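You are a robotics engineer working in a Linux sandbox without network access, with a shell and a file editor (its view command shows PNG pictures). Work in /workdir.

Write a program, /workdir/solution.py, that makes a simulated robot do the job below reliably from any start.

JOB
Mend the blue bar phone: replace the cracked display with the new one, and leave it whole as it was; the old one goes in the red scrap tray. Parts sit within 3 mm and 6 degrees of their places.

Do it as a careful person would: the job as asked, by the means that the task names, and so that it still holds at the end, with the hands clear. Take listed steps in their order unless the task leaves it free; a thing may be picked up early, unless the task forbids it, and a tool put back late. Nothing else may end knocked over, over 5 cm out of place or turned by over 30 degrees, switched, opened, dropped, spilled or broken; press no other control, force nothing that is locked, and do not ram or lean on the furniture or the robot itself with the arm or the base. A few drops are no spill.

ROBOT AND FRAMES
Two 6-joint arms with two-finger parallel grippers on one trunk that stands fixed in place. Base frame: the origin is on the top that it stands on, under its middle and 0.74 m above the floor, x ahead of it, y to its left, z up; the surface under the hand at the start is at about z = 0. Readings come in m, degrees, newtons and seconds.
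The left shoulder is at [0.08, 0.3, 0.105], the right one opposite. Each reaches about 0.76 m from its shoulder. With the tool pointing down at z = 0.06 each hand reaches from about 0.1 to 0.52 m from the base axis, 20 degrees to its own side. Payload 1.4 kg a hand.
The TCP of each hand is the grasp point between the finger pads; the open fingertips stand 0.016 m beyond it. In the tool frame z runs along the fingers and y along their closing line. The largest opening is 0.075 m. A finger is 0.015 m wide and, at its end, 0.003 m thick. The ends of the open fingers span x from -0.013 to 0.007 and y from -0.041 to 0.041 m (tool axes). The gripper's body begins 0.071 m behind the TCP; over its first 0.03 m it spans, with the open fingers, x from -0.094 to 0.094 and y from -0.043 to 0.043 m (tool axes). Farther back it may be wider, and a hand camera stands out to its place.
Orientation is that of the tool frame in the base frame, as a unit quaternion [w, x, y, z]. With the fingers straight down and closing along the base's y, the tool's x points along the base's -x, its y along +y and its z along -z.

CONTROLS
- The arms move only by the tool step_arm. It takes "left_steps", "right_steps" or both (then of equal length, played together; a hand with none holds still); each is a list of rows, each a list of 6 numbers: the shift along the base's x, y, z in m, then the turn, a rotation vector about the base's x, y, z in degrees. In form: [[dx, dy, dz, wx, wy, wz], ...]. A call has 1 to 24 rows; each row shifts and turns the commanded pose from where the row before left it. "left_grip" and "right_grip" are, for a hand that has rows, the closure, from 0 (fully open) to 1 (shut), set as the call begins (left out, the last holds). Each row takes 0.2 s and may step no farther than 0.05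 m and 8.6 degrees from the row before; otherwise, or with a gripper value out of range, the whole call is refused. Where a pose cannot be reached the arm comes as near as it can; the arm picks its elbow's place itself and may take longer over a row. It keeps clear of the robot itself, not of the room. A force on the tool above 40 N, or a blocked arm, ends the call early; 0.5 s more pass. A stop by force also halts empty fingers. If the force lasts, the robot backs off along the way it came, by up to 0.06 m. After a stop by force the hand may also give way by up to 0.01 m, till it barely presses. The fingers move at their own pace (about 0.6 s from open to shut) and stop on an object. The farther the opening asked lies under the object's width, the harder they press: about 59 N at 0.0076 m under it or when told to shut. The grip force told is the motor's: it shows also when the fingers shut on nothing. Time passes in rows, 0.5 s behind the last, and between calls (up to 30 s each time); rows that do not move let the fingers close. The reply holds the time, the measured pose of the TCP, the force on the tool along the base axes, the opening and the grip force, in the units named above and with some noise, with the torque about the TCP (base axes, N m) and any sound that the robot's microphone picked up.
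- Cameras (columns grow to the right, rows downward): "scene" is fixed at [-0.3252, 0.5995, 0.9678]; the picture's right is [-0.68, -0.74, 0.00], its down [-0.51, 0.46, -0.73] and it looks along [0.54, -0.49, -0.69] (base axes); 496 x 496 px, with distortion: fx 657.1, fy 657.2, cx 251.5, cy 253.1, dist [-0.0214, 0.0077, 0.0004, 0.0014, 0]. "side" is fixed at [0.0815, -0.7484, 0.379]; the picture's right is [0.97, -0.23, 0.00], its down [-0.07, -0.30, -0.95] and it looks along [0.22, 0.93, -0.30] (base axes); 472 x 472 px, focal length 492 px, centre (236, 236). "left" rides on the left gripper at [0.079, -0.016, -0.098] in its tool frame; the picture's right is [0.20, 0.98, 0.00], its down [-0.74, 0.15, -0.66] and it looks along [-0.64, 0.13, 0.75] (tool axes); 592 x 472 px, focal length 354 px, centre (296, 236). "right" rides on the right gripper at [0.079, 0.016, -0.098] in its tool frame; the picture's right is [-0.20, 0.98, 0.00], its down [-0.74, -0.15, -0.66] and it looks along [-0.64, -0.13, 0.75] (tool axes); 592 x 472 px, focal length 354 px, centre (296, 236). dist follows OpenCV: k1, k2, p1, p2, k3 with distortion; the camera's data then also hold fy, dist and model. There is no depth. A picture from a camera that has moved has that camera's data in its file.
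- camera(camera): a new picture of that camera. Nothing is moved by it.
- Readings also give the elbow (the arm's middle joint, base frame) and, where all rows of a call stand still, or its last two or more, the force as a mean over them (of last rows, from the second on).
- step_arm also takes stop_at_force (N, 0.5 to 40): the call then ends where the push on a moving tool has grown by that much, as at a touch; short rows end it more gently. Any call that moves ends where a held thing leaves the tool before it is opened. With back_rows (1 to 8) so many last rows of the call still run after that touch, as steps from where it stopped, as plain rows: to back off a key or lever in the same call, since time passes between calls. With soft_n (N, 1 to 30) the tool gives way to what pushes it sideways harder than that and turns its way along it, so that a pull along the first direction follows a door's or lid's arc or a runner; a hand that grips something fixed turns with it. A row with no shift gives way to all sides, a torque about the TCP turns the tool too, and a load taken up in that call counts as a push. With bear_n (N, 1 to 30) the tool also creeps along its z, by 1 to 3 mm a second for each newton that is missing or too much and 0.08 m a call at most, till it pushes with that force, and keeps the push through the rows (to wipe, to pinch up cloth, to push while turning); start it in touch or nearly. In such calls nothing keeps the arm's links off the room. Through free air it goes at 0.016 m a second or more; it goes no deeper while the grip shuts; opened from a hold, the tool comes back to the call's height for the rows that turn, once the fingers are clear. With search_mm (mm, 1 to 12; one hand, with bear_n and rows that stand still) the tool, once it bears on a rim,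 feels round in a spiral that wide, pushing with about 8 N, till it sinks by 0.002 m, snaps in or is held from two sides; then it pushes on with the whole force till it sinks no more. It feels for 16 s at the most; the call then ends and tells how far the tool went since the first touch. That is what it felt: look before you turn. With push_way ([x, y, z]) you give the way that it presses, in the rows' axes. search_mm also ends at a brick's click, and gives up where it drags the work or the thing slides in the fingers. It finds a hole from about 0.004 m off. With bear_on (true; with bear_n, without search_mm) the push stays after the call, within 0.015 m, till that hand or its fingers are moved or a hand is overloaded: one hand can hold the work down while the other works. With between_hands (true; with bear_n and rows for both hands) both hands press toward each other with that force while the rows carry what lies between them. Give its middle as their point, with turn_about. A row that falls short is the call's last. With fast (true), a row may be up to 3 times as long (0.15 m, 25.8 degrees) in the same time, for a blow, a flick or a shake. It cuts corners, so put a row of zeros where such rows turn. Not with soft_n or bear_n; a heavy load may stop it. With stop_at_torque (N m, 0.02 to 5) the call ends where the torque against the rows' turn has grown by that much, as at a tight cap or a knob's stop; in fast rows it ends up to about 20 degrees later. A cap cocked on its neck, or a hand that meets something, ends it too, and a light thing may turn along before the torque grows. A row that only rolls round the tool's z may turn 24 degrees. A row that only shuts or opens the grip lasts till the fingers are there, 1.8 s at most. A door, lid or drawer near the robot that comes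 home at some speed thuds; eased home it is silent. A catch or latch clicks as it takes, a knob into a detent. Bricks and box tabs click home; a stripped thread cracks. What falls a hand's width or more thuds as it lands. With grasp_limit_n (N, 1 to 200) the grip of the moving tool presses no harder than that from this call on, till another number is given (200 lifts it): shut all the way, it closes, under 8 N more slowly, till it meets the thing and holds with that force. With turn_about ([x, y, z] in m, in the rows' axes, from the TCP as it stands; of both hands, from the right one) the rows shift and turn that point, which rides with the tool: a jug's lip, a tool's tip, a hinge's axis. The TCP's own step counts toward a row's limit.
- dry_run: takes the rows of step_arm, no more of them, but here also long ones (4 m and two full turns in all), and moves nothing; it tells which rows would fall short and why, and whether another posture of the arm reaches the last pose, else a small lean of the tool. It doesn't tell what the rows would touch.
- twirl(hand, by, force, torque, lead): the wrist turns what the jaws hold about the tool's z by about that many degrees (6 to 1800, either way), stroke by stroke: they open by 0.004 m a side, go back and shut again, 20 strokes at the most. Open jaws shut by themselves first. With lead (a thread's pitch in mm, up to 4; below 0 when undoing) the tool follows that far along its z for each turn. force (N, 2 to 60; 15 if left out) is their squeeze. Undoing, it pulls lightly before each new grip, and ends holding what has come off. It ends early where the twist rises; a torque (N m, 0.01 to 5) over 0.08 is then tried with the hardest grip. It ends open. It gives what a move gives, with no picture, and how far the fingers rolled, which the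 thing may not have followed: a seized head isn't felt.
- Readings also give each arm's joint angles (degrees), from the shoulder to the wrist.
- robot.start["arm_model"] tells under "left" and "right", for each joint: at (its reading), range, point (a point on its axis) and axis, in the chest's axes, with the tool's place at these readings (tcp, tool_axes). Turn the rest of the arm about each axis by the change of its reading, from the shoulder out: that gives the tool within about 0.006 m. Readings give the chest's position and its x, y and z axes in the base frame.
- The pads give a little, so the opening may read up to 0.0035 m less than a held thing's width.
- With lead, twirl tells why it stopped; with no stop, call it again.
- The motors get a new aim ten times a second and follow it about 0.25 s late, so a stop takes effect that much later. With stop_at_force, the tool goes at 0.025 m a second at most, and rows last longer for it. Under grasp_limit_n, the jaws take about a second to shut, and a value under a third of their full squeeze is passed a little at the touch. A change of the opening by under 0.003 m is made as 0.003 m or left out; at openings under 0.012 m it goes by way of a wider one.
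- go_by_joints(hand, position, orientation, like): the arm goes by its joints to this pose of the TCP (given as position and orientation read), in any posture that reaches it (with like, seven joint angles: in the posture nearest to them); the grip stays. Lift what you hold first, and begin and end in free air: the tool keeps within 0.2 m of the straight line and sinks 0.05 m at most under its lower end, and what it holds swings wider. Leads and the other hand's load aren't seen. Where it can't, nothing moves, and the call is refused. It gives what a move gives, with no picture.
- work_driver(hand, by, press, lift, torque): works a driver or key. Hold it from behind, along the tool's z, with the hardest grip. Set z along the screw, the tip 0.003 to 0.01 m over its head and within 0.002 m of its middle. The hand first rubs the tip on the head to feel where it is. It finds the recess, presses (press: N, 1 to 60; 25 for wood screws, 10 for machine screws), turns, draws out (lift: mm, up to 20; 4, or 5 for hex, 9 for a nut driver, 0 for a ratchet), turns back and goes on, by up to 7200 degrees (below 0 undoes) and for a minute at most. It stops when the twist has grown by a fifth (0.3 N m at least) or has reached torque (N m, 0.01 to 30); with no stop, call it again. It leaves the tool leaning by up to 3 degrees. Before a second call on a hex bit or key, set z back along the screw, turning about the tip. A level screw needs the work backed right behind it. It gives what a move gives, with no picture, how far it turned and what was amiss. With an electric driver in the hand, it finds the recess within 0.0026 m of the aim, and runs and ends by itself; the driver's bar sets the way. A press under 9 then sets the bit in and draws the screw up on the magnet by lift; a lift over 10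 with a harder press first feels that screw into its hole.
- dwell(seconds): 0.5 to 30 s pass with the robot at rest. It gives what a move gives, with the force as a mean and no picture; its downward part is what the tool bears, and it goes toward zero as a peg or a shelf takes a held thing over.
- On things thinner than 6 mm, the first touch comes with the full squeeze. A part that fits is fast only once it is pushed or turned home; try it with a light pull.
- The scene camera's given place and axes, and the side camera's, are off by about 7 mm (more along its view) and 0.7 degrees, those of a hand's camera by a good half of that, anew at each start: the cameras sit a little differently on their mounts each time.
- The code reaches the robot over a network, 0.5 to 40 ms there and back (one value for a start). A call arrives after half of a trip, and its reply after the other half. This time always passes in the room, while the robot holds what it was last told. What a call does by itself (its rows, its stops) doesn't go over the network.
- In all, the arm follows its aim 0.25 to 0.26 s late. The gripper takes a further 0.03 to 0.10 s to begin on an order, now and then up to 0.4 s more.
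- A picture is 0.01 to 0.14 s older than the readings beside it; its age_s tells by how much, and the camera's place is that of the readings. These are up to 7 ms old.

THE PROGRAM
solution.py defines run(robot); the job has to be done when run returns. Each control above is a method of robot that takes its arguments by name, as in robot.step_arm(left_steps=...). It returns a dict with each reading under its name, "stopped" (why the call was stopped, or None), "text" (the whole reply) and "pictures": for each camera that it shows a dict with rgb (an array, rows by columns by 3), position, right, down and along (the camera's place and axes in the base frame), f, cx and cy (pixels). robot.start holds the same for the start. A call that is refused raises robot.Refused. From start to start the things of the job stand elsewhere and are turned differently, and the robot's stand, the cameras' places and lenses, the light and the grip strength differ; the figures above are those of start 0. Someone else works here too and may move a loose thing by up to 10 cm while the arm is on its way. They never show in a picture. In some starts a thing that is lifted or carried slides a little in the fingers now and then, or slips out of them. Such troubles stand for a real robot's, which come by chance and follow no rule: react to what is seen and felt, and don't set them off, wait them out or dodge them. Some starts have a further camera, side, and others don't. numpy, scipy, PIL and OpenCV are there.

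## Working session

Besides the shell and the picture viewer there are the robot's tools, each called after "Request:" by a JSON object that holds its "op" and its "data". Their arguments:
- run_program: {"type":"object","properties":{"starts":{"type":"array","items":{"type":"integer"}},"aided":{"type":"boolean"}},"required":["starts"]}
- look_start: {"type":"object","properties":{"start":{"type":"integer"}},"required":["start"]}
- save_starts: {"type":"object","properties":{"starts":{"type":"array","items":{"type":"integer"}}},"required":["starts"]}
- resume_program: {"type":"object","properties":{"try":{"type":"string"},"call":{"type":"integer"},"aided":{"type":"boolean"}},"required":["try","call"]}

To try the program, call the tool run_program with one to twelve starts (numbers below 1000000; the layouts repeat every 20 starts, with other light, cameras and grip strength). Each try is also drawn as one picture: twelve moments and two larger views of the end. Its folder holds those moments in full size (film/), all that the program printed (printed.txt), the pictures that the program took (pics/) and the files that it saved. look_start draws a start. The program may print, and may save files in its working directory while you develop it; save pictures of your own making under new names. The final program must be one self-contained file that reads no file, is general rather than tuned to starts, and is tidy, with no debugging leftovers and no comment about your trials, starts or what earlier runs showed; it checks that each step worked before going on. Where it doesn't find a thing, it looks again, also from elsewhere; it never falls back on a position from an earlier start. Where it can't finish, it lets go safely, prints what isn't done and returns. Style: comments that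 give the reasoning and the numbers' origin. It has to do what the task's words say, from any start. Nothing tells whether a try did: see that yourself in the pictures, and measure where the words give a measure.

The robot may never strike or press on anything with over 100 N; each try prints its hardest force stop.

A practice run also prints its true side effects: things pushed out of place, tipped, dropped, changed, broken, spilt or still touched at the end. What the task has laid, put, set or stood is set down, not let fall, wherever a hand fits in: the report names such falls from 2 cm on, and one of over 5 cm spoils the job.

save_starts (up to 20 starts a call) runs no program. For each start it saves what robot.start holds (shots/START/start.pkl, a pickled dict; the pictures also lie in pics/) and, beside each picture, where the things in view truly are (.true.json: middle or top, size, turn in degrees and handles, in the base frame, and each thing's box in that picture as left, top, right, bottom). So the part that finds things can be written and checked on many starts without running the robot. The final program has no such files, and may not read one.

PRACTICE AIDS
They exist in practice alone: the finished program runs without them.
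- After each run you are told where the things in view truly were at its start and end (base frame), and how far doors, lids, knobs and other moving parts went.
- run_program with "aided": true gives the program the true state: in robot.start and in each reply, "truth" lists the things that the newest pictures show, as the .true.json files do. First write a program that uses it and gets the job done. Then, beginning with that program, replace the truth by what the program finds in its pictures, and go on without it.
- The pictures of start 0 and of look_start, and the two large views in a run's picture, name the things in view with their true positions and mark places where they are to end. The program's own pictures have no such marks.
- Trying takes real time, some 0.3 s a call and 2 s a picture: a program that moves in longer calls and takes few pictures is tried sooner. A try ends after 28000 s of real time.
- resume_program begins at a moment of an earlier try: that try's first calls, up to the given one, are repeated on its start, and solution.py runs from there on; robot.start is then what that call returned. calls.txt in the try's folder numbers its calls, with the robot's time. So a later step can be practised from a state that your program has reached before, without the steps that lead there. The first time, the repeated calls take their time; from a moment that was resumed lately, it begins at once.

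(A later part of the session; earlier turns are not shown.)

```bash
sed -n 1,420p /workdir/solution.py
```

```text
"""Replace the cracked display of the blue bar phone.

The phone is a stack: rear housing (fast in its holder), display, steel frame (which carries the keys and the
earpiece) and front cover. So cover and frame are laid on the table, the cracked display goes into the scrap
tray, the new one into its seat, and frame and cover are pressed back on until they snap.

The arms are soft and their readings are off by millimetres and degrees, while the parts fit to half a millimetre.
So every grasp and every fit is steered by the hand's own camera: edge models of the things are fitted to its
pictures, which tells where they are relative to the fingers and to each other.

Any part may slip from the fingers, and someone may move a loose thing. So there is no fixed script: the program
keeps track of what lies on what, and after each step it chooses the next one from that.

Lengths are in mm, angles in degrees, forces in N. A pose is a 4 x 4 matrix, in the base frame unless said otherwise.
"""
import functools
import itertools
from collections import namedtuple
from dataclasses import dataclass

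import cv2
import numpy as np
from numpy.linalg import inv, norm
from scipy import fft
from scipy.optimize import linprog
from scipy.spatial.transform import Rotation


class Mishap(Exception):
    """A step went wrong, but may be tried again."""


class Failure(Exception):
    """The job cannot be finished."""


# ---------------------------------------------------------------- geometry

def pose(x=0., y=0., z=0., yaw=0., pitch=0.):
    """The pose at this point, pitched about y and then turned about z."""
    T = np.eye(4)
    T[:3, :3] = Rotation.from_euler('yz', [pitch, yaw], degrees=True).as_matrix()
    T[:3, 3] = x, y, z
    return T


def plus(T, step):
    """T shifted by step[:3] and turned about its own origin by the rotation vector step[3:]."""
    X = T.copy()
    X[:3, 3] += step[:3]
    X[:3, :3] = cv2.Rodrigues(np.radians(step[3:]))[0] @ T[:3, :3]
    return X


def minus(A, B):
    """The step that takes B to A."""
    return np.r_[A[:3, 3] - B[:3, 3], Rotation.from_matrix(A[:3, :3] @ B[:3, :3].T).as_rotvec(degrees=True)]


def twist(step):
    """A step as a pose: T @ twist(step) takes it along T's own axes."""
    return plus(np.eye(4), step)


def offset(A, B):
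    """The step that takes B to A, along the axes of B."""
    return minus(inv(B) @ A, np.eye(4))


def at_height(T, z):
    return pose(z=z - T[2, 3]) @ T


def levelled(T):
    return pose(*T[:3, 3], bearing(T[:3, 0]))


def apply(T, points):
    return np.asarray(points, float) @ T[:3, :3].T + T[:3, 3]


def unit(v):
    return v / (norm(v, axis=-1, keepdims=True) + 1e-12)


def wrap(angle):
    return (angle + 180) % 360 - 180


def bearing(v):
    return np.degrees(np.arctan2(v[1], v[0]))


def apart(A, B):
    """Distance of two poses as seen from above."""
    return norm(A[:2, 3] - B[:2, 3])


def grid(middle, cells, cell):
    """A level square of points round middle."""
    steps = (np.arange(cells) - cells // 2) * cell
    return middle + np.dstack([*np.meshgrid(steps, steps, indexing='ij'), np.zeros((cells, cells))])


def outside(box, points):
    """Signed distance from a rounded box (middle x, middle y, length, width, corner radius), seen from above."""
    x, y, length, width, radius = box
    d = abs(points[..., :2] - [x, y]) - [length / 2 - radius, width / 2 - radius]
    return norm(np.maximum(d, 0), axis=-1) + np.minimum(d.max(-1), 0) - radius


def outside_solid(solid, points):
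    """The same for a solid (box, bottom, top, holes...)."""
    return np.max([outside(solid[0], points)] + [-outside(hole, points) for hole in solid[3:]], axis=0)


def outline(box, spacing):
    """Points round a rounded box, and the outward normal at each."""
    x, y, length, width, radius = box
    a, b = length / 2 - radius, width / 2 - radius
    middles = lambda n: (np.arange(n) + .5) / max(n, 1)
    long, short = (2 * middles(round(2 * half / spacing)) - 1 for half in (a, b))
    arc = middles(max(1, round(np.pi / 2 * radius / spacing))) * np.pi / 2
    half = ([(a, b * t, 1, 0) for t in short] + [(a, b, np.cos(t), np.sin(t)) for t in arc]
            + [(a * t, b, 0, 1) for t in long] + [(-a, b, -np.sin(t), np.cos(t)) for t in arc])
    both = np.r_[half, np.negative(half)]
    return both[:, :2] + radius * both[:, 2:] + [x, y], both[:, 2:]


# ---------------------------------------------------------------- what the things look like

# How the inside of an outline differs from what lies round it, as weights on red, green and blue. Shiny things
# and edges against an unknown ground may differ either way.
ANY, LIGHT, DARK = (0, 0, 0), (.33, .34, .33), (-.33, -.34, -.33)
RED, BLUE, GREEN, TINTED = (1, 0, -1), (-1, 0, 1), (-.5, 1, -.5), (-.5, 0, -.5)
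# The foot of a wall shows only on the side that faces the camera, that of a low wall only if it does so well; a top
# edge in one colour shows only on the far side. These are the limits for the cosine of the wall to the line of sight.
ALL, NEAR, NEAR_TALL, FAR = 0, .15, .001, -.02

# How far a thing may be from where it is thought to be: standard deviations along and about its own axes.
FIXED = np.zeros(6)
LEVEL = np.array([12, 12, 0, 0, 0, 10])     # it lies flat
ASKEW = np.array([10, 10, 8, 8, 8, 10])     # it may lie on something
HELD = np.array([2, 2, 2, 3, 3, 3])


class Model:
    """Edges (box, height, contrast, side) to look for, and solids (box, bottom, top, holes...) that hide things.

    Where edges alone could mislead, there are also patches (points, test of their colours) and a tint (test of each
    pixel) to search by. The origin lies under the middle of the thing, x points to the phone's display end.
    """

    def __init__(self, top, edges, solids, patches=(), tint=None, spacing=1.6):
        rows = []
        for box, z, contrast, side in edges:
            rows += [(*p, z, *n, 0, *contrast, side) for p, n in zip(*outline(box, spacing))]
        self.points, self.normals, self.contrast, side = np.split(np.array(rows, float), [3, 6, 9], axis=1)
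        self.tangents, self.side = np.cross([0, 0, 1], self.normals), side[:, 0]
        self.top, self.solids, self.box, self.patches, self.tint = top, solids, solids[0][0], patches, tint
        self.small = self.box[2] < 40
        self.face = np.c_[self.points, self.tangents][abs(self.points[:, 2] - top) < 2.5]   # alike from every side

    def leeway(self, freedom):
        """The part of a freedom that a picture can decide. Of a small thing it tells the distance too poorly, and
        tilt and turn only roughly: in the hand the fingers settle those better."""
        long, wide = np.minimum(np.divide(self.box[2:4], 35), 1) ** 2
        turning = (.01, .01, .1) if freedom is HELD else (wide, long, 1)
        return freedom * [1, 1, .01, *turning] if self.small else freedom

    def hides(self, points, eye):
        """Which points lie behind this thing, or within a millimetre of its silhouette, as seen from eye."""
        hidden = np.zeros(len(points), bool)
        for box, bottom, top, *holes in self.solids:
            rise = np.maximum(np.linspace(bottom, top, 4)[:, None] - points[:, 2], 0)
            crossings = points + (eye - points) * (rise / (eye[2] - points[:, 2]))[..., None]
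            margin = np.clip(rise - 1, -.2, 1)
            through = [(outside(hole, crossings) < -margin).all(0) for hole in holes]
            hidden |= ((outside(box, crossings) < margin) & (rise > .3)).any(0) & ~np.any(through, axis=0)
        return hidden


def disc(x, y, diameter):
    return x, y, diameter, diameter, diameter / 2


def ring(box, z, spacing=4):
    """Points along the outline of a box."""
    return np.insert(outline(box, spacing)[0], 2, z, axis=1)


def patch(box, z, spacing):
    """Rows of points that fill a box."""
    points = grid(np.array([*box[:2], z]), int(max(box[2:4]) / spacing) | 1, spacing).reshape(-1, 3)
    return points[outside(box, points) < 0]


def is_red(rgb):
    """The tray's red is 1.5 to 2.4 times its green and blue; on the grey and blue bench that ratio is 1 at most."""
    return rgb[..., 0] > 1.25 * rgb[..., 1:].max(-1)


def is_green(rgb):
    return rgb[..., 1] > 1.1 * rgb[..., ::2].max(-1)


def is_yellow(rgb):
    """The earpiece's pad has about twice as much red and green as blue, but only 1.25 times when it is overexposed."""
    return (rgb[..., :2].min(-1) > 1.2 * rgb[..., 2]) & (rgb[..., 0] < 1.4 * rgb[..., 1])       # and it is not orange


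def roughness(rgb):
    """The share of abrupt changes along rows of points: over 0.38 on cracked glass, under 0.14 on whole glass."""
    return np.mean(abs(np.diff(np.log(rgb[:, 1].clip(0) + 10), 2)) > .12)


# All sizes were measured by triangulation, from hand-camera pictures of the parts taken from many sides.
PLATE, HOUSING = (0, 0, 149, 99.65, 5.9), (0, 0, 126, 55.7, 10.1)
RAILS = [(0, y, 59.9, 11.1, 2.7) for y in (-34.8, 34.8)]
RIM_OUT, RIM_IN = (24, 0, 47.4, 43.75, 1), (24, 0, 44.9, 41, .5)      # the low white rim round the display's seat
HOLDER = Model(
    8.5,
    [(PLATE, 7.6, ANY, ALL), (HOUSING, 8.8, DARK, NEAR), ((0, 0, 122.8, 52.6, 8.6), 16.3, GREEN, ALL),
     (RIM_OUT, 17.6, LIGHT, FAR), (RIM_IN, 17.6, DARK, NEAR)]
    + [(disc(x, y, 5.9), 9.2, LIGHT, ALL) for x in (-66.2, 66.2) for y in (-42.2, 42.2)]
    + [(rail, z, RED, side) for rail in RAILS for z, side in ((13.2, FAR), (8.6, NEAR))]
    + [(disc(-50.2 + 10.41 * i, y, 6.1), 16.2, LIGHT, ALL) for i in range(5) for y in (-13.6, 0, 13.6)],
    [(PLATE, 0, 7.6), (HOUSING, 8, 16.2)] + [(rail, 8, 13.2) for rail in RAILS])

PANEL = (0, 0, 43.9, 39.6, .5)
GLASS, STRIP = (2.3, 0, 35.9, 36.1, .5), (-19.35, 0, 3.5, 27.1, .5)   # the orange strip marks the keypad end
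WHOLE, CRACKED = (Model(5.3, [(PANEL, 5.3, LIGHT, ALL), (GLASS, 5.3, TINTED, ALL), (STRIP, 5.3, RED, ALL)],
                        [(PANEL, 0, 5.3)], [(patch((2.3, 0, 30, 30, 0), 5.3, 2), test)])
                  for test in (lambda rgb: roughness(rgb) < .3, lambda rgb: roughness(rgb) > .17))

STEEL, WINDOW = (0, 0, 118.6, 51.35, 6.3), (25.6, 0, 35.5, 35.7, 1)
FRAME = Model(6.35, [(STEEL, 6.35, ANY, ALL), (STEEL, 0, ANY, NEAR), (WINDOW, 6.35, ANY, NEAR)],
              [(STEEL, 0, 6.35, WINDOW)],
              # The bare housing has much the same outline, but it is green.
              [(ring((0, 0, 114, 47, 4), 6.35), lambda rgb: is_green(rgb).mean() < .4)])

MAT = (0, 0, 37.7, 41.8, 2)
KEYPAD = Model(6.4, [((-12.48 + 9.03 * i, y, 7.68, 11.71, 2.55), 6.4, LIGHT, FAR)
                     for i in range(4) for y in (-13.08, 0, 13.08)] + [(MAT, .5, ANY, NEAR)],
               [(MAT, 0, 4.4), ((1, 0, 35, 38, 2), 4.4, 6.4)])
BAND = (0, 0, 14.7, 41.8, 2)
CALL_KEYS = Model(6.4, [((-1, y, 10.6, 10.7, 2.55), 6.4, LIGHT, FAR) for y in (-13.57, 13.57)]
                  + [((-1, 0, 11.7, 13.65, 2.55), 6.4, LIGHT, FAR), (disc(-.6, -13.6, 4.46), 6.4, RED, ALL),
                     (disc(-.6, 13.6, 4.46), 6.4, GREEN, ALL), (BAND, 4.5, ANY, FAR), (BAND, .5, ANY, NEAR)],
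                  [(BAND, 0, 4.4), ((-1, 0, 12, 38, 2), 4.4, 6.4)])
BLOCK = (0, 0, 8.1, 19.8, 2)
EARPIECE = Model(4.5, [(BLOCK, .5, DARK, NEAR), ((0, 0, 5.2, 15.5, 2.1), 4.5, RED, ALL)], [(BLOCK, 0, 3.3)],
                 [(patch((0, 0, 3, 13, 0), 4.5, 1), lambda rgb: is_yellow(rgb).mean() > .6),
                  # The labels on the holders are yellow too, but larger.
                  (ring((0, 0, 12, 24, 4), 2, 1.5), lambda rgb: is_yellow(rgb).mean() < .35)], is_yellow, 1)

SHELL, KEY_WINDOW, LENS = (0, 0, 126, 56.1, 10.7), (-26.9, 0, 53.7, 39.3, 3), (25.96, 0, 37.9, 38, 3.3)
COVER = Model(12.4, [(SHELL, 12.4, ANY, FAR), (SHELL, 0, BLUE, NEAR), ((25.96, 0, 44.5, 44.6, 5.5), 12.7, RED, ALL),
                     (LENS, 12.7, DARK, ALL), (KEY_WINDOW, 12.4, RED, NEAR)], [(SHELL, 0, 12.4, KEY_WINDOW, LENS)])

BIN, BIN_WALL, BIN_IN = (0, 0, 100, 75, 6), (0, 0, 98, 73, 5), (0, 0, 95, 70, 3.5)
TRAY = Model(20, [(BIN, 19.5, RED, FAR), (BIN, 0, RED, NEAR_TALL)],
             [(BIN_WALL, 0, 20, BIN_IN), (BIN_WALL, 0, 4)],
             [(patch((0, 0, 85, 60, 0), 4, 5), lambda rgb: is_red(rgb).mean() > .6),
              # The other job's pressure plate is as red, but larger.
              (ring((0, 0, 116, 91, 14), 0), lambda rgb: is_red(rgb).mean() < .2)],
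             is_red)


# ---------------------------------------------------------------- pictures

FEW = 20                    # fewer edge points than this could match anything


def camera_pose(data):
    T = pose(*np.multiply(data['position'], 1000))
    T[:3, :3] = Rotation.from_matrix(np.transpose([data['right'], data['down'], data['along']])).as_matrix()
    return T


class Picture:
    """A picture with the pose of its camera. Edge sets are arrays of rows (point, tangent, contrast)."""

    def __init__(self, data, camera, arm=None):
        self.camera, self.arm = camera, arm
        self.doubt = np.repeat([5, 2.5] if arm else [7, .7], 3)     # error of the camera's pose, by the robot's data
        self.rgb = cv2.GaussianBlur(data['rgb'].astype(np.float32), (0, 0), .7)
        self.focal = np.array([data['f'], data.get('fy', data['f'])])
        self.centre = np.array([data['cx'], data['cy']])
        self.mask = np.zeros(self.rgb.shape[:2], np.uint8)

    def project(self, points):
        P = apply(inv(self.camera), points)
        return P[..., :2] / np.maximum(P[..., 2:], 1) * self.focal + self.centre

    def sample(self, pixels):
        return cv2.remap(self.rgb, pixels.astype(np.float32), None, cv2.INTER_CUBIC, borderMode=cv2.BORDER_REPLICATE)

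    def shows(self, pixels):
        """Which pixels lie within the picture and off the gripper."""
        inside = ((pixels > 3) & (pixels < np.subtract(self.mask.shape[::-1], 4))).all(-1)
        index = np.where(inside[..., None], pixels, 0).round().astype(int)
        return inside & (self.mask[index[..., 1], index[..., 0]] == 0)

    def visible(self, rows, T, screens):
        """Those rows whose points, given in the frame of T, are in the picture and behind no screen (model, pose)."""
        rows = rows[self.shows(self.project(apply(T, rows[:, :3])))]
        for model, X in screens:
            rows = rows[~model.hides(apply(inv(X) @ T, rows[:, :3]), apply(inv(X), self.camera[:3, 3]))]
        return rows

    def bears_out(self, model, T, screens):
        """Whether the patches of a model at T look as they should, as far as they are in view."""
        patches = [(self.visible(points, T, [*screens, (model, T)]), test) for points, test in model.patches]
        return all(len(points) < FEW or test(self.sample(self.project(apply(T, points))[None])[0])
                   for points, test in patches)

    def in_view(self, parts, T, screens):
        """The edges of parts (model, pose on T) that this picture should show, in the frame of T."""
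        eye, edges = self.camera[:3, 3], []
        for model, local in parts:
            facing = (unit(apply(inv(T @ local), eye) - model.points) * model.normals).sum(1)
            keep = (facing - model.side) * model.side >= 0
            edges.append(np.c_[apply(local, model.points), model.tangents @ local[:3, :3].T, model.contrast][keep])
        return self.visible(np.concatenate(edges), T, screens)

    def trace(self, edges, T, reach):
        """Look across each edge, reach pixels to both sides, for the best step of the expected contrast.

        Returns where it lies, the direction across it, and a weight that is 0 where there is none.
        """
        pixels = self.project(apply(T, edges[:, :3]))
        along = unit(self.project(apply(T, edges[:, :3] + .1 * edges[:, 3:6])) - pixels)
        across = np.c_[-along[:, 1], along[:, 0]]
        s = np.arange(-reach - 1.5, reach + 1.6, .5)
        lines = pixels[:, None] + s[:, None] * across[:, None]
        profile = sum(self.sample(lines + k * along[:, None]) for k in (-1, 0, 1)) / 3
        step, mean, s = profile[:, :-4] - profile[:, 4:], (profile[:, :-4] + profile[:, 4:]) / 2, s[3:-3]
        # Steps count relative to the brightness (kept off zero), so that light and colour cast do not matter.
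        level, contrast = mean.mean(2) + 25, edges[:, None, 6:]
        size = np.where(contrast.any(2), (step / (mean + 15) * contrast).sum(2) * level, norm(step, axis=2) / 3 ** .5)
        before, here, after, strength = size[:, :-2], size[:, 1:-1], size[:, 2:], (size / level)[:, 1:-1]
        peak = (here >= before) & (here > after) & (strength > .035)        # above the grain
        merit = peak * np.sqrt(np.clip(strength, 0, .3)) * np.exp(-(s / reach) ** 2)
        best = np.arange(len(edges)), merit.argmax(1)
        a, b, c = before[best], here[best], after[best]
        shift = s[best[1]] + .5 * np.clip((a - c) / (2 * (a - 2 * b + c) - 1e-9), -.5, .5)
        return pixels + shift[:, None] * across, across, peak[best] * np.clip(strength[best] / .15, 0, 1)

    def fit(self, edges, prior, spread, start=None, reaches=(7, 5, 4, 3, 2.5, 2, 2), least=0):
        """Move a pose until its edges lie on those of the picture; spread is the covariance of the prior pose.

        Returns the pose and the share of the edges (or of least, if they are fewer) that were found within a pixel.
        """
        T, firmness = prior if start is None else start, inv(spread)
        if len(edges) < FEW:
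            return T, 0.
        for reach in reaches:
            found, across, weight = self.trace(edges, T, reach)
            for _ in range(3):
                C = inv(self.camera) @ T
                P = apply(C, edges[:, :3])
                miss = ((self.project(apply(T, edges[:, :3])) - found) * across).sum(1)
                slope = across * self.focal / P[:, 2:]
                slope = np.c_[slope, -(slope * P[:, :2]).sum(1) / P[:, 2]] @ C[:3, :3]
                J = np.c_[slope, np.radians(np.cross(edges[:, :3], slope))]
                # Wrong matches fade out, ever more strictly as the reach shrinks.
                w = weight / (1 + (miss / (.22 * reach)) ** 2) ** 2 / (.3 * reach) ** 2
                T = T @ twist(-np.linalg.solve(J.T * w @ J + firmness, J.T * w @ miss + firmness @ offset(T, prior)))
        return T, np.sum((weight > 0) & (abs(miss) < 1)) / max(len(edges), least)

    def from_above(self, middle, cells, cell):
        """The level plane through middle, seen from above: the points, where they lie in the picture, and the
        change of the logarithmic colours from cell to cell along x and y."""
        points = grid(middle, cells, cell)
        pixels = self.project(points)
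        colours = cv2.GaussianBlur(np.log(np.maximum(self.sample(pixels), 0) + 20), (0, 0), .6)
        return points, pixels, np.gradient(colours, axis=(0, 1))

    def likely_poses(self, edges, tint, T, radius, span):
        """The poses, shifted level from T by up to radius and turned by up to span degrees, at which the edges best
        match the picture: their directions are correlated with those in the view from above, at each turn."""
        if len(edges) < FEW:
            return []
        cell, half = 1.5, norm(edges[:, :2], axis=1).max()
        middle = np.r_[T[:2, 3], np.median(apply(T, edges[:, :3])[:, 2])]
        cells = fft.next_fast_len(int(2 * (radius + half) / cell))
        points, pixels, (dx, dy) = self.from_above(middle, cells, cell)
        # Doubling the angle makes both senses of an edge alike; dividing by the strength makes faint ones count.
        tensor = np.dstack([(dx * dy).mean(2) * 2, (dx * dx - dy * dy).mean(2), (dx * dx + dy * dy).mean(2)])
        tensor = cv2.GaussianBlur(tensor, (0, 0), 1)
        field = -(tensor[..., 1] + 1j * tensor[..., 0]) / (tensor[..., 2] + .03 ** 2) * self.shows(pixels)
        if tint:
            field *= cv2.dilate(tint(self.sample(pixels)).astype(np.uint8), np.ones((5, 5)))
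        spectrum, eye = fft.fft2(field.astype(np.complex64)), self.camera[:3, 3]
        best, turns = np.zeros((cells, cells), np.float32), np.zeros((cells, cells))
        for yaw in np.linspace(-span, span, 1 + 2 * round(np.radians(span) * half / 4)):    # 4 mm at the corners
            X, template = plus(T, [0, 0, 0, 0, 0, yaw]), np.zeros((cells, cells), np.complex64)
            rays = apply(X, edges[:, :3]) - eye
            places = eye + rays * (middle[2] - eye[2]) / rays[:, 2:] - middle       # where they appear on the plane
            index = (places[:, :2] / cell).round().astype(int) % cells
            np.add.at(template, tuple(index.T), (edges[:, 3:6] @ X[:3, :3].T @ [1, 1j, 0]) ** 2)
            match = fft.ifft2(spectrum * fft.fft2(template).conj()).real / len(edges)
            turns[match > best] = yaw
            best = np.maximum(best, match)
        peaks = best == cv2.dilate(best, np.ones((15, 15) if radius > 60 else (3, 3)))
        best *= peaks & (norm(points - middle, axis=2) < radius)
        order = np.unravel_index(np.argsort(-best, axis=None)[:4], best.shape)
        return [plus(T, [*points[i, j] - middle, 0, 0, turns[i, j]]) for i, j in zip(*order) if best[i, j] > .1]


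# ---------------------------------------------------------------- the arms

# The sizes of the gripper are from the robot's data; the finger's outline was triangulated like those of the parts.
DOWN = pose(pitch=180)      # fingers down, closing along y, the camera behind them and looking ahead
TIP = 16                    # the fingertips stand this far beyond the TCP
WIDE = 75                   # the largest opening
# The outline of a finger as its camera sees it: tool frame, y counted outward from the gripping face.
FINGER = np.array([[5, 7.63, -10.56], [5.6, 2.47, 15.98], [4.58, 0, 16.09], [-5.55, 0, 15.93], [-23.92, 0, -4.1]])
FINGER_SOLID = np.linspace(*([(x, y, z) for x in (back, 5.6) for y in (0, thickness)]
```

Request:
{"op": "run_program", "data": {"starts": [200,201,202,203,204,205,206,207,208,209,210,211], "aided": false}}

```text
start 200: the program ran to its end; ended at 525 s after 382 calls; force stops 0; side effects: none; picture: runs/051_start200/film.png
truly, at the start (base frame, m): new display middle [0.388, 0.01, 0.003], turned 46.0 degrees; call key strip middle [0.35, -0.13, 0.026], turned -90.0 degrees; number keypad middle [0.32, -0.13, 0.026], turned -90.0 degrees; rear housing middle [0.356, -0.13, 0.014], turned -90.0 degrees; steel inner frame middle [0.356, -0.13, 0.02], turned -90.0 degrees; blue front cover middle [0.356, -0.13, 0.023], turned -90.0 degrees; cracked display middle [0.38, -0.13, 0.019], turned -90.0 degrees; scrap tray top [0.218, 0.088, 0.004], turned -115.0 degrees; gold phone body middle [0.296, -0.53, 0.004], turned -90.0 degrees; red scrap tray middle [0.218, 0.088, 0.01], turned -115.0 degrees; red pressure plate middle [0.451, -0.57, 0.017], turned 0.0 degrees; screen press leaflet middle [0.619, -0.545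, 0.133], turned -90.0 degrees; bar phone leaflet middle [0.617, 0.025, 0.133], turned -89.0 degrees; new white screen middle [0.296, -0.62, 0.015], turned -90.0 degrees; screen rest middle [0.296, -0.62, 0.007], turned -90.0 degrees
truly, at the end (base frame, m): new display middle [0.381, -0.13, 0.019], turned -90.0 degrees; call key strip middle [0.35, -0.13, 0.026], turned -90.0 degrees; number keypad middle [0.32, -0.13, 0.026], turned -90.0 degrees; rear housing middle [0.356, -0.13, 0.014], turned -90.0 degrees; steel inner frame middle [0.356, -0.13, 0.02], turned -90.0 degrees; blue front cover middle [0.356, -0.13, 0.023], turned -90.0 degrees; cracked display middle [0.222, 0.097, 0.007], turned -23.0 degrees; scrap tray top [0.219, 0.094, 0.004], turned -113.0 degrees; gold phone body middle [0.296, -0.53, 0.004], turned -90.0 degrees; new white screen middle [0.296, -0.62, 0.015], turned -90.0 degrees; screen rest middle [0.296, -0.62, 0.007], turned -90.0 degrees; red scrap tray middle [0.219, 0.094, 0.01], turned -113.0 degrees; red pressure plate middle [0.451, -0.57, 0.017], turned 0.0 degrees; screen press leaflet middle [0.619, -0.545, 0.133], turned -90.0 degrees
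again: the right arm: stopped in row 22 (right hand): the held thing left the tool; the commanded pose is now the measured one
again: the right arm: stopped in row 1 (right hand): the held thing left the tool; the commanded pose is now the measured one
done

start 201: the program ran to its end; ended at 654 s after 589 calls; force stops 0; side effects: none; picture: runs/051_start201/film.png
truly, at the start (base frame, m): new display middle [0.304, 0.087, 0.003], turned 87.0 degrees; call key strip middle [0.35, -0.08, 0.026], turned -90.0 degrees; number keypad middle [0.32, -0.08, 0.026], turned -90.0 degrees; rear housing middle [0.356, -0.08, 0.014], turned -90.0 degrees; steel inner frame middle [0.356, -0.08, 0.02], turned -90.0 degrees; blue front cover middle [0.356, -0.08, 0.023], turned -90.0 degrees; cracked display middle [0.38, -0.08, 0.019], turned -90.0 degrees; red scrap tray middle [0.235, 0.214, 0.01], turned -122.0 degrees; gold phone body middle [0.296, -0.48, 0.004], turned -90.0 degrees; red pressure plate middle [0.451, -0.52, 0.017], turned 0.0 degrees; screen press leaflet middle [0.619, -0.495, 0.133], turned -90.0 degrees; new white screen middle [0.296, -0.57, 0.015], turned -90.0 degrees; screen rest middle [0.296, -0.57, 0.007], turned -90.0 degrees; bar phone leaflet middle [0.619, -0.019, 0.133], turned -91.0 degrees
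truly, at the end (base frame, m): new display middle [0.38, -0.08, 0.019], turned -90.0 degrees; call key strip middle [0.35, -0.08, 0.026], turned -91.0 degrees; number keypad middle [0.32, -0.08, 0.026], turned -90.0 degrees; rear housing middle [0.356, -0.08, 0.014], turned -90.0 degrees; steel inner frame middle [0.356, -0.08, 0.02], turned -90.0 degrees; blue front cover middle [0.356, -0.08, 0.023], turned -90.0 degrees; cracked display middle [0.237, 0.213, 0.007], turned -32.0 degrees; scrap tray top [0.235, 0.214, 0.004], turned -122.0 degrees; gold phone body middle [0.296, -0.48, 0.004], turned -90.0 degrees; new white screen middle [0.296, -0.57, 0.015], turned -90.0 degrees; screen rest middle [0.296, -0.57, 0.007], turned -90.0 degrees; red scrap tray middle [0.235, 0.214, 0.01], turned -122.0 degrees; red pressure plate middle [0.451, -0.52, 0.017], turned 0.0 degrees; screen press leaflet middle [0.619, -0.495, 0.133], turned -90.0 degrees
again: the right arm: the fingers are empty
again: the right arm: stopped in row 1 (right hand): the held thing left the tool; the commanded pose is now the measured one
done

start 202: the program ran to its end; ended at 430 s after 353 calls; force stops 0; side effects: none; picture: runs/051_start202/film.png
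truly, at the start (base frame, m): new display middle [0.46, -0.168, 0.003], turned -133.0 degrees; call key strip middle [0.3, -0.13, 0.026], turned -90.0 degrees; number keypad middle [0.27, -0.13, 0.026], turned -90.0 degrees; rear housing middle [0.306, -0.13, 0.014], turned -90.0 degrees; steel inner frame middle [0.306, -0.13, 0.02], turned -90.0 degrees; blue front cover middle [0.306, -0.13, 0.023], turned -90.0 degrees; cracked display middle [0.33, -0.13, 0.019], turned -90.0 degrees; scrap tray top [0.221, 0.041, 0.004], turned 144.0 degrees; bar phone leaflet middle [0.561, 0.095, 0.133], turned -92.0 degrees; red pressure plate middle [0.401, -0.57, 0.017], turned 0.0 degrees; screen press leaflet middle [0.569, -0.545, 0.133], turned -90.0 degrees; gold phone body middle [0.246, -0.53, 0.004], turned -90.0 degrees; red scrap tray middle [0.221, 0.041, 0.01], turned 144.0 degrees; new white screen middle [0.246, -0.62, 0.015], turned -90.0 degrees; screen rest middle [0.246, -0.62, 0.007], turned -90.0 degrees
truly, at the end (base frame, m): new display middle [0.33, -0.13, 0.019], turned -90.0 degrees; call key strip middle [0.3, -0.13, 0.026], turned -90.0 degrees; number keypad middle [0.271, -0.13, 0.026], turned -90.0 degrees; rear housing middle [0.306, -0.13, 0.014], turned -90.0 degrees; steel inner frame middle [0.306, -0.13, 0.02], turned -90.0 degrees; blue front cover middle [0.306, -0.13, 0.023], turned -90.0 degrees; cracked display middle [0.222, 0.041, 0.007], turned -37.0 degrees; scrap tray top [0.221, 0.041, 0.004], turned 144.0 degrees; gold phone body middle [0.246, -0.53, 0.004], turned -90.0 degrees; new white screen middle [0.246, -0.62, 0.015], turned -90.0 degrees; screen rest middle [0.246, -0.62, 0.007], turned -90.0 degrees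; red pressure plate middle [0.401, -0.57, 0.017], turned 0.0 degrees; red scrap tray middle [0.221, 0.041, 0.01], turned 144.0 degrees; screen press leaflet middle [0.569, -0.545, 0.133], turned -90.0 degrees
again: the fingers cannot get round the new display
done

start 203: the program ran to its end; ended at 586 s after 466 calls; force stops 0; side effects: none; picture: runs/051_start203/film.png
truly, at the start (base frame, m): new display middle [0.35, -0.199, 0.003], turned 95.0 degrees; call key strip middle [0.35, -0.08, 0.026], turned -90.0 degrees; number keypad middle [0.32, -0.08, 0.026], turned -90.0 degrees; rear housing middle [0.356, -0.08, 0.014], turned -90.0 degrees; steel inner frame middle [0.356, -0.08, 0.02], turned -90.0 degrees; blue front cover middle [0.356, -0.08, 0.023], turned -90.0 degrees; cracked display middle [0.38, -0.08, 0.019], turned -90.0 degrees; scrap tray top [0.231, 0.332, 0.004], turned -65.0 degrees; red scrap tray middle [0.231, 0.332, 0.01], turned -65.0 degrees; gold phone body middle [0.296, -0.48, 0.004], turned -90.0 degrees; red pressure plate middle [0.451, -0.52, 0.017], turned 0.0 degrees; bar phone leaflet middle [0.581, 0.095, 0.133], turned -89.0 degrees; screen press leaflet middle [0.619, -0.495, 0.133], turned -90.0 degrees; new white screen middle [0.296, -0.57, 0.015], turned -90.0 degrees; screen rest middle [0.296, -0.57, 0.007], turned -90.0 degrees
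truly, at the end (base frame, m): new display middle [0.38, -0.08, 0.019], turned -90.0 degrees; earpiece middle [0.408, -0.08, 0.025], turned -90.0 degrees; call key strip middle [0.35, -0.08, 0.026], turned -90.0 degrees; number keypad middle [0.32, -0.08, 0.026], turned -90.0 degrees; rear housing middle [0.356, -0.08, 0.014], turned -90.0 degrees; steel inner frame middle [0.356, -0.08, 0.02], turned -90.0 degrees; blue front cover middle [0.356, -0.08, 0.023], turned -90.0 degrees; cracked display middle [0.233, 0.335, 0.007], turned 25.0 degrees; scrap tray top [0.231, 0.332, 0.004], turned -65.0 degrees; red scrap tray middle [0.231, 0.332, 0.01], turned -65.0 degrees; gold phone body middle [0.296, -0.48, 0.004], turned -90.0 degrees; new white screen middle [0.296, -0.57, 0.015], turned -90.0 degrees; screen rest middle [0.296, -0.57, 0.007], turned -90.0 degrees; red pressure plate middle [0.451, -0.52, 0.017], turned 0.0 degrees; screen press leaflet middle [0.619, -0.495, 0.133], turned -90.0 degrees
again: the fingers missed the cracked display
again: the right arm: stopped in row 15 (right hand): the held thing left the tool; the commanded pose is now the measured one
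done

start 204: the program ran to its end; ended at 518 s after 436 calls; force stops 0; side effects: none; picture: runs/051_start204/film.png
truly, at the start (base frame, m): new display middle [0.2, -0.056, 0.003], turned -127.0 degrees; call key strip middle [0.3, -0.13, 0.026], turned -90.0 degrees; number keypad middle [0.27, -0.13, 0.026], turned -90.0 degrees; rear housing middle [0.306, -0.13, 0.014], turned -90.0 degrees; steel inner frame middle [0.306, -0.13, 0.02], turned -90.0 degrees; blue front cover middle [0.306, -0.13, 0.023], turned -90.0 degrees; cracked display middle [0.33, -0.13, 0.019], turned -90.0 degrees; scrap tray top [0.266, 0.245, 0.004], turned -73.0 degrees; red scrap tray middle [0.266, 0.245, 0.01], turned -73.0 degrees; bar phone leaflet middle [0.442, 0.13, 0.133], turned -93.0 degrees; red pressure plate middle [0.401, -0.57, 0.017], turned 0.0 degrees; screen press leaflet middle [0.569, -0.545, 0.133], turned -90.0 degrees; gold phone body middle [0.246, -0.53, 0.004], turned -90.0 degrees
truly, at the end (base frame, m): new display middle [0.331, -0.13, 0.019], turned -90.0 degrees; call key strip middle [0.3, -0.13, 0.026], turned -91.0 degrees; number keypad middle [0.27, -0.13, 0.026], turned -91.0 degrees; rear housing middle [0.306, -0.13, 0.014], turned -90.0 degrees; steel inner frame middle [0.306, -0.13, 0.02], turned -91.0 degrees; blue front cover middle [0.306, -0.13, 0.023], turned -90.0 degrees; cracked display middle [0.267, 0.246, 0.007], turned 17.0 degrees; scrap tray top [0.266, 0.245, 0.004], turned -73.0 degrees; gold phone body middle [0.246, -0.53, 0.004], turned -90.0 degrees; red scrap tray middle [0.266, 0.245, 0.01], turned -73.0 degrees; new white screen middle [0.246, -0.62, 0.015], turned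 -90.0 degrees; screen rest middle [0.246, -0.62, 0.007], turned -90.0 degrees; red pressure plate middle [0.401, -0.57, 0.017], turned 0.0 degrees; bar phone leaflet middle [0.445, 0.135, 0.133], turned -93.0 degrees; screen press leaflet middle [0.569, -0.545, 0.133], turned -90.0 degrees
done

start 205: the program ran to its end; ended at 478 s after 395 calls; force stops 0; side effects: none; picture: runs/051_start205/film.png
truly, at the start (base frame, m): new display middle [0.081, 0.061, 0.003], turned 125.0 degrees; call key strip middle [0.25, -0.08, 0.026], turned -90.0 degrees; number keypad middle [0.22, -0.08, 0.026], turned -90.0 degrees; rear housing middle [0.256, -0.08, 0.014], turned -90.0 degrees; steel inner frame middle [0.256, -0.08, 0.02], turned -90.0 degrees; blue front cover middle [0.256, -0.08, 0.023], turned -90.0 degrees; cracked display middle [0.28, -0.08, 0.019], turned -90.0 degrees; scrap tray top [0.263, 0.144, 0.004], turned -118.0 degrees; red scrap tray middle [0.263, 0.144, 0.01], turned -118.0 degrees; gold phone body middle [0.196, -0.48, 0.004], turned -90.0 degrees; red pressure plate middle [0.351, -0.52, 0.017], turned 0.0 degrees; screen press leaflet middle [0.519, -0.495, 0.133], turned -90.0 degrees; new white screen middle [0.196, -0.57, 0.015], turned -90.0 degrees; screen rest middle [0.196, -0.57, 0.007], turned -90.0 degrees; bar phone leaflet middle [0.483, -0.025, 0.133], turned -97.0 degrees
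truly, at the end (base frame, m): new display middle [0.281, -0.08, 0.019], turned -90.0 degrees; call key strip middle [0.25, -0.08, 0.026], turned -90.0 degrees; number keypad middle [0.22, -0.08, 0.026], turned -90.0 degrees; rear housing middle [0.256, -0.08, 0.014], turned -90.0 degrees; steel inner frame middle [0.256, -0.08, 0.02], turned -90.0 degrees; blue front cover middle [0.256, -0.08, 0.022], turned -90.0 degrees; cracked display middle [0.265, 0.145, 0.007], turned -118.0 degrees; scrap tray top [0.263, 0.144, 0.004], turned -118.0 degrees; gold phone body middle [0.196, -0.48, 0.004], turned -90.0 degrees; new white screen middle [0.196, -0.57, 0.015], turned -90.0 degrees; screen rest middle [0.196, -0.57, 0.007], turned -90.0 degrees; red pressure plate middle [0.351, -0.52, 0.017], turned 0.0 degrees; red scrap tray middle [0.263, 0.144, 0.01], turned -118.0 degrees; screen press leaflet middle [0.519, -0.495, 0.133], turned -90.0 degrees
done

start 206: the program ran to its end; ended at 598 s after 414 calls; force stops 0; side effects: none; picture: runs/051_start206/film.png
truly, at the start (base frame, m): new display middle [0.253, -0.119, 0.003], turned -154.0 degrees; call key strip middle [0.2, -0.03, 0.026], turned -90.0 degrees; number keypad middle [0.17, -0.03, 0.026], turned -90.0 degrees; rear housing middle [0.206, -0.03, 0.014], turned -90.0 degrees; steel inner frame middle [0.206, -0.03, 0.02], turned -90.0 degrees; blue front cover middle [0.206, -0.03, 0.023], turned -90.0 degrees; cracked display middle [0.23, -0.03, 0.019], turned -90.0 degrees; scrap tray top [0.248, 0.131, 0.004], turned 148.0 degrees; red pressure plate middle [0.301, -0.47, 0.017], turned 0.0 degrees; screen press leaflet middle [0.469, -0.445, 0.133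], turned -90.0 degrees; gold phone body middle [0.146, -0.43, 0.004], turned -90.0 degrees; red scrap tray middle [0.248, 0.131, 0.01], turned 148.0 degrees; bar phone leaflet middle [0.454, 0.007, 0.133], turned -89.0 degrees; new white screen middle [0.146, -0.52, 0.015], turned -90.0 degrees; screen rest middle [0.146, -0.52, 0.007], turned -90.0 degrees
truly, at the end (base frame, m): new display middle [0.231, -0.03, 0.019], turned -90.0 degrees; earpiece middle [0.258, -0.029, 0.025], turned -89.0 degrees; call key strip middle [0.2, -0.03, 0.026], turned -90.0 degrees; number keypad middle [0.17, -0.03, 0.026], turned -90.0 degrees; rear housing middle [0.206, -0.03, 0.014], turned -90.0 degrees; steel inner frame middle [0.206, -0.03, 0.02], turned -90.0 degrees; blue front cover middle [0.206, -0.03, 0.023], turned -90.0 degrees; cracked display middle [0.249, 0.131, 0.007], turned -92.0 degrees; scrap tray top [0.248, 0.131, 0.004], turned 148.0 degrees; gold phone body middle [0.146, -0.43, 0.004], turned -90.0 degrees; red pressure plate middle [0.301, -0.47, 0.017], turned 0.0 degrees; new white screen middle [0.146, -0.52, 0.015], turned -90.0 degrees; screen rest middle [0.146, -0.52, 0.007], turned -90.0 degrees; screen press leaflet middle [0.469, -0.445, 0.133], turned -90.0 degrees; red scrap tray middle [0.248, 0.131, 0.01], turned 148.0 degrees
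again: the frame does not snap in
done

start 207: the program ran to its end; ended at 432 s after 313 calls; force stops 0; side effects: none; picture: runs/051_start207/film.png
truly, at the start (base frame, m): new display middle [0.257, 0.337, 0.003], turned -13.0 degrees; call key strip middle [0.25, 0.12, 0.026], turned -90.0 degrees; number keypad middle [0.22, 0.12, 0.026], turned -90.0 degrees; rear housing middle [0.256, 0.12, 0.014], turned -90.0 degrees; steel inner frame middle [0.256, 0.12, 0.02], turned -90.0 degrees; blue front cover middle [0.256, 0.12, 0.023], turned -90.0 degrees; cracked display middle [0.28, 0.12, 0.019], turned -90.0 degrees; scrap tray top [0.077, 0.494, 0.004], turned -85.0 degrees; bar phone leaflet middle [0.495, 0.365, 0.133], turned -88.0 degrees; screen press leaflet middle [0.519, -0.295, 0.133], turned -90.0 degrees; red pressure plate middle [0.351, -0.32, 0.017], turned 0.0 degrees; gold phone body middle [0.196, -0.28, 0.004], turned -90.0 degrees; new white screen middle [0.196, -0.37, 0.015], turned -90.0 degrees; screen rest middle [0.196, -0.37, 0.007], turned -90.0 degrees; red scrap tray middle [0.077, 0.494, 0.01], turned -85.0 degrees
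truly, at the end (base frame, m): new display middle [0.28, 0.12, 0.019], turned -90.0 degrees; earpiece middle [0.308, 0.119, 0.025], turned -90.0 degrees; call key strip middle [0.25, 0.12, 0.026], turned -90.0 degrees; number keypad middle [0.22, 0.12, 0.026], turned -90.0 degrees; rear housing middle [0.256, 0.12, 0.014], turned -90.0 degrees; steel inner frame middle [0.256, 0.12, 0.02], turned -90.0 degrees; blue front cover middle [0.256, 0.12, 0.023], turned -90.0 degrees; new white screen middle [0.196, -0.37, 0.015], turned -90.0 degrees; screen rest middle [0.196, -0.37, 0.007], turned -90.0 degrees; gold phone body middle [0.196, -0.28, 0.004], turned -90.0 degrees; red scrap tray middle [0.077, 0.494, 0.01], turned -85.0 degrees; red pressure plate middle [0.351, -0.32, 0.017], turned 0.0 degrees; bar phone leaflet middle [0.495, 0.365, 0.133], turned -88.0 degrees; screen press leaflet middle [0.519, -0.295, 0.133], turned -90.0 degrees
done

start 208: the program ran to its end; ended at 543 s after 458 calls; force stops 0; side effects: none; picture: runs/051_start208/film.png
truly, at the start (base frame, m): new display middle [0.119, -0.04, 0.003], turned 45.0 degrees; call key strip middle [0.35, -0.13, 0.026], turned -90.0 degrees; number keypad middle [0.32, -0.13, 0.026], turned -90.0 degrees; rear housing middle [0.356, -0.13, 0.014], turned -90.0 degrees; steel inner frame middle [0.356, -0.13, 0.02], turned -90.0 degrees; blue front cover middle [0.356, -0.13, 0.023], turned -90.0 degrees; cracked display middle [0.38, -0.13, 0.019], turned -90.0 degrees; scrap tray top [0.294, 0.152, 0.004], turned 103.0 degrees; red scrap tray middle [0.294, 0.152, 0.01], turned 103.0 degrees; gold phone body middle [0.296, -0.53, 0.004], turned -90.0 degrees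; red pressure plate middle [0.451, -0.57, 0.017], turned 0.0 degrees; bar phone leaflet middle [0.565, -0.038, 0.133], turned -98.0 degrees; screen press leaflet middle [0.619, -0.545, 0.133], turned -90.0 degrees; new white screen middle [0.296, -0.62, 0.015], turned -90.0 degrees; screen rest middle [0.296, -0.62, 0.007], turned -90.0 degrees
truly, at the end (base frame, m): new display middle [0.38, -0.13, 0.019], turned -90.0 degrees; earpiece middle [0.408, -0.131, 0.025], turned -90.0 degrees; call key strip middle [0.35, -0.13, 0.026], turned -90.0 degrees; number keypad middle [0.32, -0.13, 0.026], turned -90.0 degrees; rear housing middle [0.356, -0.13, 0.014], turned -90.0 degrees; steel inner frame middle [0.356, -0.13, 0.02], turned -90.0 degrees; blue front cover middle [0.356, -0.13, 0.023], turned -90.0 degrees; cracked display middle [0.295, 0.153, 0.007], turned -77.0 degrees; scrap tray top [0.294, 0.152, 0.004], turned 103.0 degrees; gold phone body middle [0.296, -0.53, 0.004], turned -90.0 degrees; new white screen middle [0.296, -0.62, 0.015], turned -90.0 degrees; screen rest middle [0.296, -0.62, 0.007], turned -90.0 degrees; red scrap tray middle [0.294, 0.152, 0.01], turned 103.0 degrees; red pressure plate middle [0.451, -0.57, 0.017], turned 0.0 degrees; screen press leaflet middle [0.619, -0.545, 0.133], turned -90.0 degrees
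done

start 209: the program ran to its end; ended at 611 s after 487 calls; force stops 0; side effects: none; picture: runs/051_start209/film.png
truly, at the start (base frame, m): new display middle [0.339, -0.029, 0.003], turned 176.0 degrees; call key strip middle [0.25, -0.13, 0.026], turned -90.0 degrees; number keypad middle [0.22, -0.13, 0.026], turned -90.0 degrees; rear housing middle [0.256, -0.13, 0.014], turned -90.0 degrees; steel inner frame middle [0.256, -0.13, 0.02], turned -90.0 degrees; blue front cover middle [0.256, -0.13, 0.023], turned -90.0 degrees; cracked display middle [0.28, -0.13, 0.019], turned -90.0 degrees; scrap tray top [0.244, 0.258, 0.004], turned -72.0 degrees; red scrap tray middle [0.244, 0.258, 0.01], turned -72.0 degrees; screen press leaflet middle [0.519, -0.545, 0.133], turned -90.0 degrees; red pressure plate middle [0.351, -0.57, 0.017], turned 0.0 degrees; bar phone leaflet middle [0.52, 0.015, 0.133], turned -90.0 degrees; gold phone body middle [0.196, -0.53, 0.004], turned -90.0 degrees; new white screen middle [0.196, -0.62, 0.015], turned -90.0 degrees; screen rest middle [0.196, -0.62, 0.007], turned -90.0 degrees
truly, at the end (base frame, m): new display middle [0.28, -0.13, 0.019], turned -90.0 degrees; call key strip middle [0.25, -0.13, 0.026], turned -90.0 degrees; number keypad middle [0.22, -0.13, 0.026], turned -90.0 degrees; rear housing middle [0.256, -0.13, 0.014], turned -90.0 degrees; steel inner frame middle [0.256, -0.13, 0.02], turned -90.0 degrees; blue front cover middle [0.256, -0.13, 0.023], turned -90.0 degrees; cracked display middle [0.247, 0.26, 0.007], turned 18.0 degrees; scrap tray top [0.244, 0.258, 0.004], turned -72.0 degrees; red scrap tray middle [0.244, 0.258, 0.01], turned -72.0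 degrees; gold phone body middle [0.196, -0.53, 0.004], turned -90.0 degrees; new white screen middle [0.196, -0.62, 0.015], turned -90.0 degrees; screen rest middle [0.196, -0.62, 0.007], turned -90.0 degrees; red pressure plate middle [0.351, -0.57, 0.017], turned 0.0 degrees; screen press leaflet middle [0.519, -0.545, 0.133], turned -90.0 degrees
again: the fingers missed the cracked display
again: the new display has moved
again: the fingers cannot get round the new display
done

start 210: the program ran to its end; ended at 501 s after 330 calls; force stops 0; side effects: none; picture: runs/051_start210/film.png
truly, at the start (base frame, m): new display middle [0.232, 0.112, 0.003], turned 120.0 degrees; call key strip middle [0.25, -0.08, 0.026], turned -90.0 degrees; number keypad middle [0.22, -0.08, 0.026], turned -90.0 degrees; rear housing middle [0.256, -0.08, 0.014], turned -90.0 degrees; steel inner frame middle [0.256, -0.08, 0.02], turned -90.0 degrees; blue front cover middle [0.256, -0.08, 0.023], turned -90.0 degrees; cracked display middle [0.28, -0.08, 0.019], turned -90.0 degrees; scrap tray top [0.273, 0.243, 0.004], turned -92.0 degrees; bar phone leaflet middle [0.482, 0.157, 0.133], turned -100.0 degrees; red scrap tray middle [0.273, 0.243, 0.01], turned -92.0 degrees; screen press leaflet middle [0.519, -0.495, 0.133], turned -90.0 degrees; red pressure plate middle [0.351, -0.52, 0.017], turned 0.0 degrees; gold phone body middle [0.196, -0.48, 0.004], turned -90.0 degrees
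truly, at the end (base frame, m): new display middle [0.28, -0.08, 0.019], turned -90.0 degrees; earpiece middle [0.308, -0.08, 0.025], turned -89.0 degrees; call key strip middle [0.25, -0.08, 0.026], turned -89.0 degrees; number keypad middle [0.221, -0.08, 0.026], turned -90.0 degrees; rear housing middle [0.256, -0.08, 0.014], turned -90.0 degrees; steel inner frame middle [0.256, -0.08, 0.02], turned -90.0 degrees; blue front cover middle [0.256, -0.08, 0.023], turned -89.0 degrees; cracked display middle [0.274, 0.244, 0.007], turned -2.0 degrees; scrap tray top [0.273, 0.243, 0.004], turned -92.0 degrees; gold phone body middle [0.196, -0.48, 0.004], turned -90.0 degrees; red scrap tray middle [0.273, 0.243, 0.01], turned -92.0 degrees; new white screen middle [0.196, -0.57, 0.015], turned -90.0 degrees; screen rest middle [0.196, -0.57, 0.007], turned -90.0 degrees; red pressure plate middle [0.351, -0.52, 0.017], turned 0.0 degrees; screen press leaflet middle [0.519, -0.495, 0.133], turned -90.0 degrees; bar phone leaflet middle [0.482, 0.157, 0.133], turned -100.0 degrees
again: the cover has moved
done

start 211: the program ran to its end; ended at 518 s after 424 calls; force stops 0; side effects: none; picture: runs/051_start211/film.png
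truly, at the start (base frame, m): new display middle [0.429, 0.086, 0.003], turned -145.0 degrees; call key strip middle [0.35, -0.13, 0.026], turned -90.0 degrees; number keypad middle [0.32, -0.13, 0.026], turned -90.0 degrees; rear housing middle [0.356, -0.13, 0.014], turned -90.0 degrees; steel inner frame middle [0.356, -0.13, 0.02], turned -90.0 degrees; blue front cover middle [0.356, -0.13, 0.023], turned -90.0 degrees; cracked display middle [0.38, -0.13, 0.019], turned -90.0 degrees; scrap tray top [0.317, 0.128, 0.004], turned -76.0 degrees; red scrap tray middle [0.317, 0.128, 0.01], turned -76.0 degrees; gold phone body middle [0.296, -0.53, 0.004], turned -90.0 degrees; red pressure plate middle [0.451, -0.57, 0.017], turned 0.0 degrees; bar phone leaflet middle [0.588, 0.037, 0.133], turned -88.0 degrees; screen press leaflet middle [0.619, -0.545, 0.133], turned -90.0 degrees; new white screen middle [0.296, -0.62, 0.015], turned -90.0 degrees; screen rest middle [0.296, -0.62, 0.007], turned -90.0 degrees
truly, at the end (base frame, m): new display middle [0.38, -0.13, 0.019], turned -90.0 degrees; call key strip middle [0.35, -0.13, 0.026], turned -90.0 degrees; number keypad middle [0.321, -0.13, 0.026], turned -90.0 degrees; rear housing middle [0.356, -0.13, 0.014], turned -90.0 degrees; steel inner frame middle [0.356, -0.13, 0.02], turned -90.0 degrees; blue front cover middle [0.356, -0.13, 0.023], turned -90.0 degrees; cracked display middle [0.32, 0.13, 0.007], turned -77.0 degrees; scrap tray top [0.317, 0.128, 0.004], turned -76.0 degrees; gold phone body middle [0.296, -0.53, 0.004], turned -90.0 degrees; new white screen middle [0.296, -0.62, 0.015], turned -90.0 degrees; screen rest middle [0.296, -0.62, 0.007], turned -90.0 degrees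; red scrap tray middle [0.317, 0.128, 0.01], turned -76.0 degrees; red pressure plate middle [0.451, -0.57, 0.017], turned 0.0 degrees
done
```

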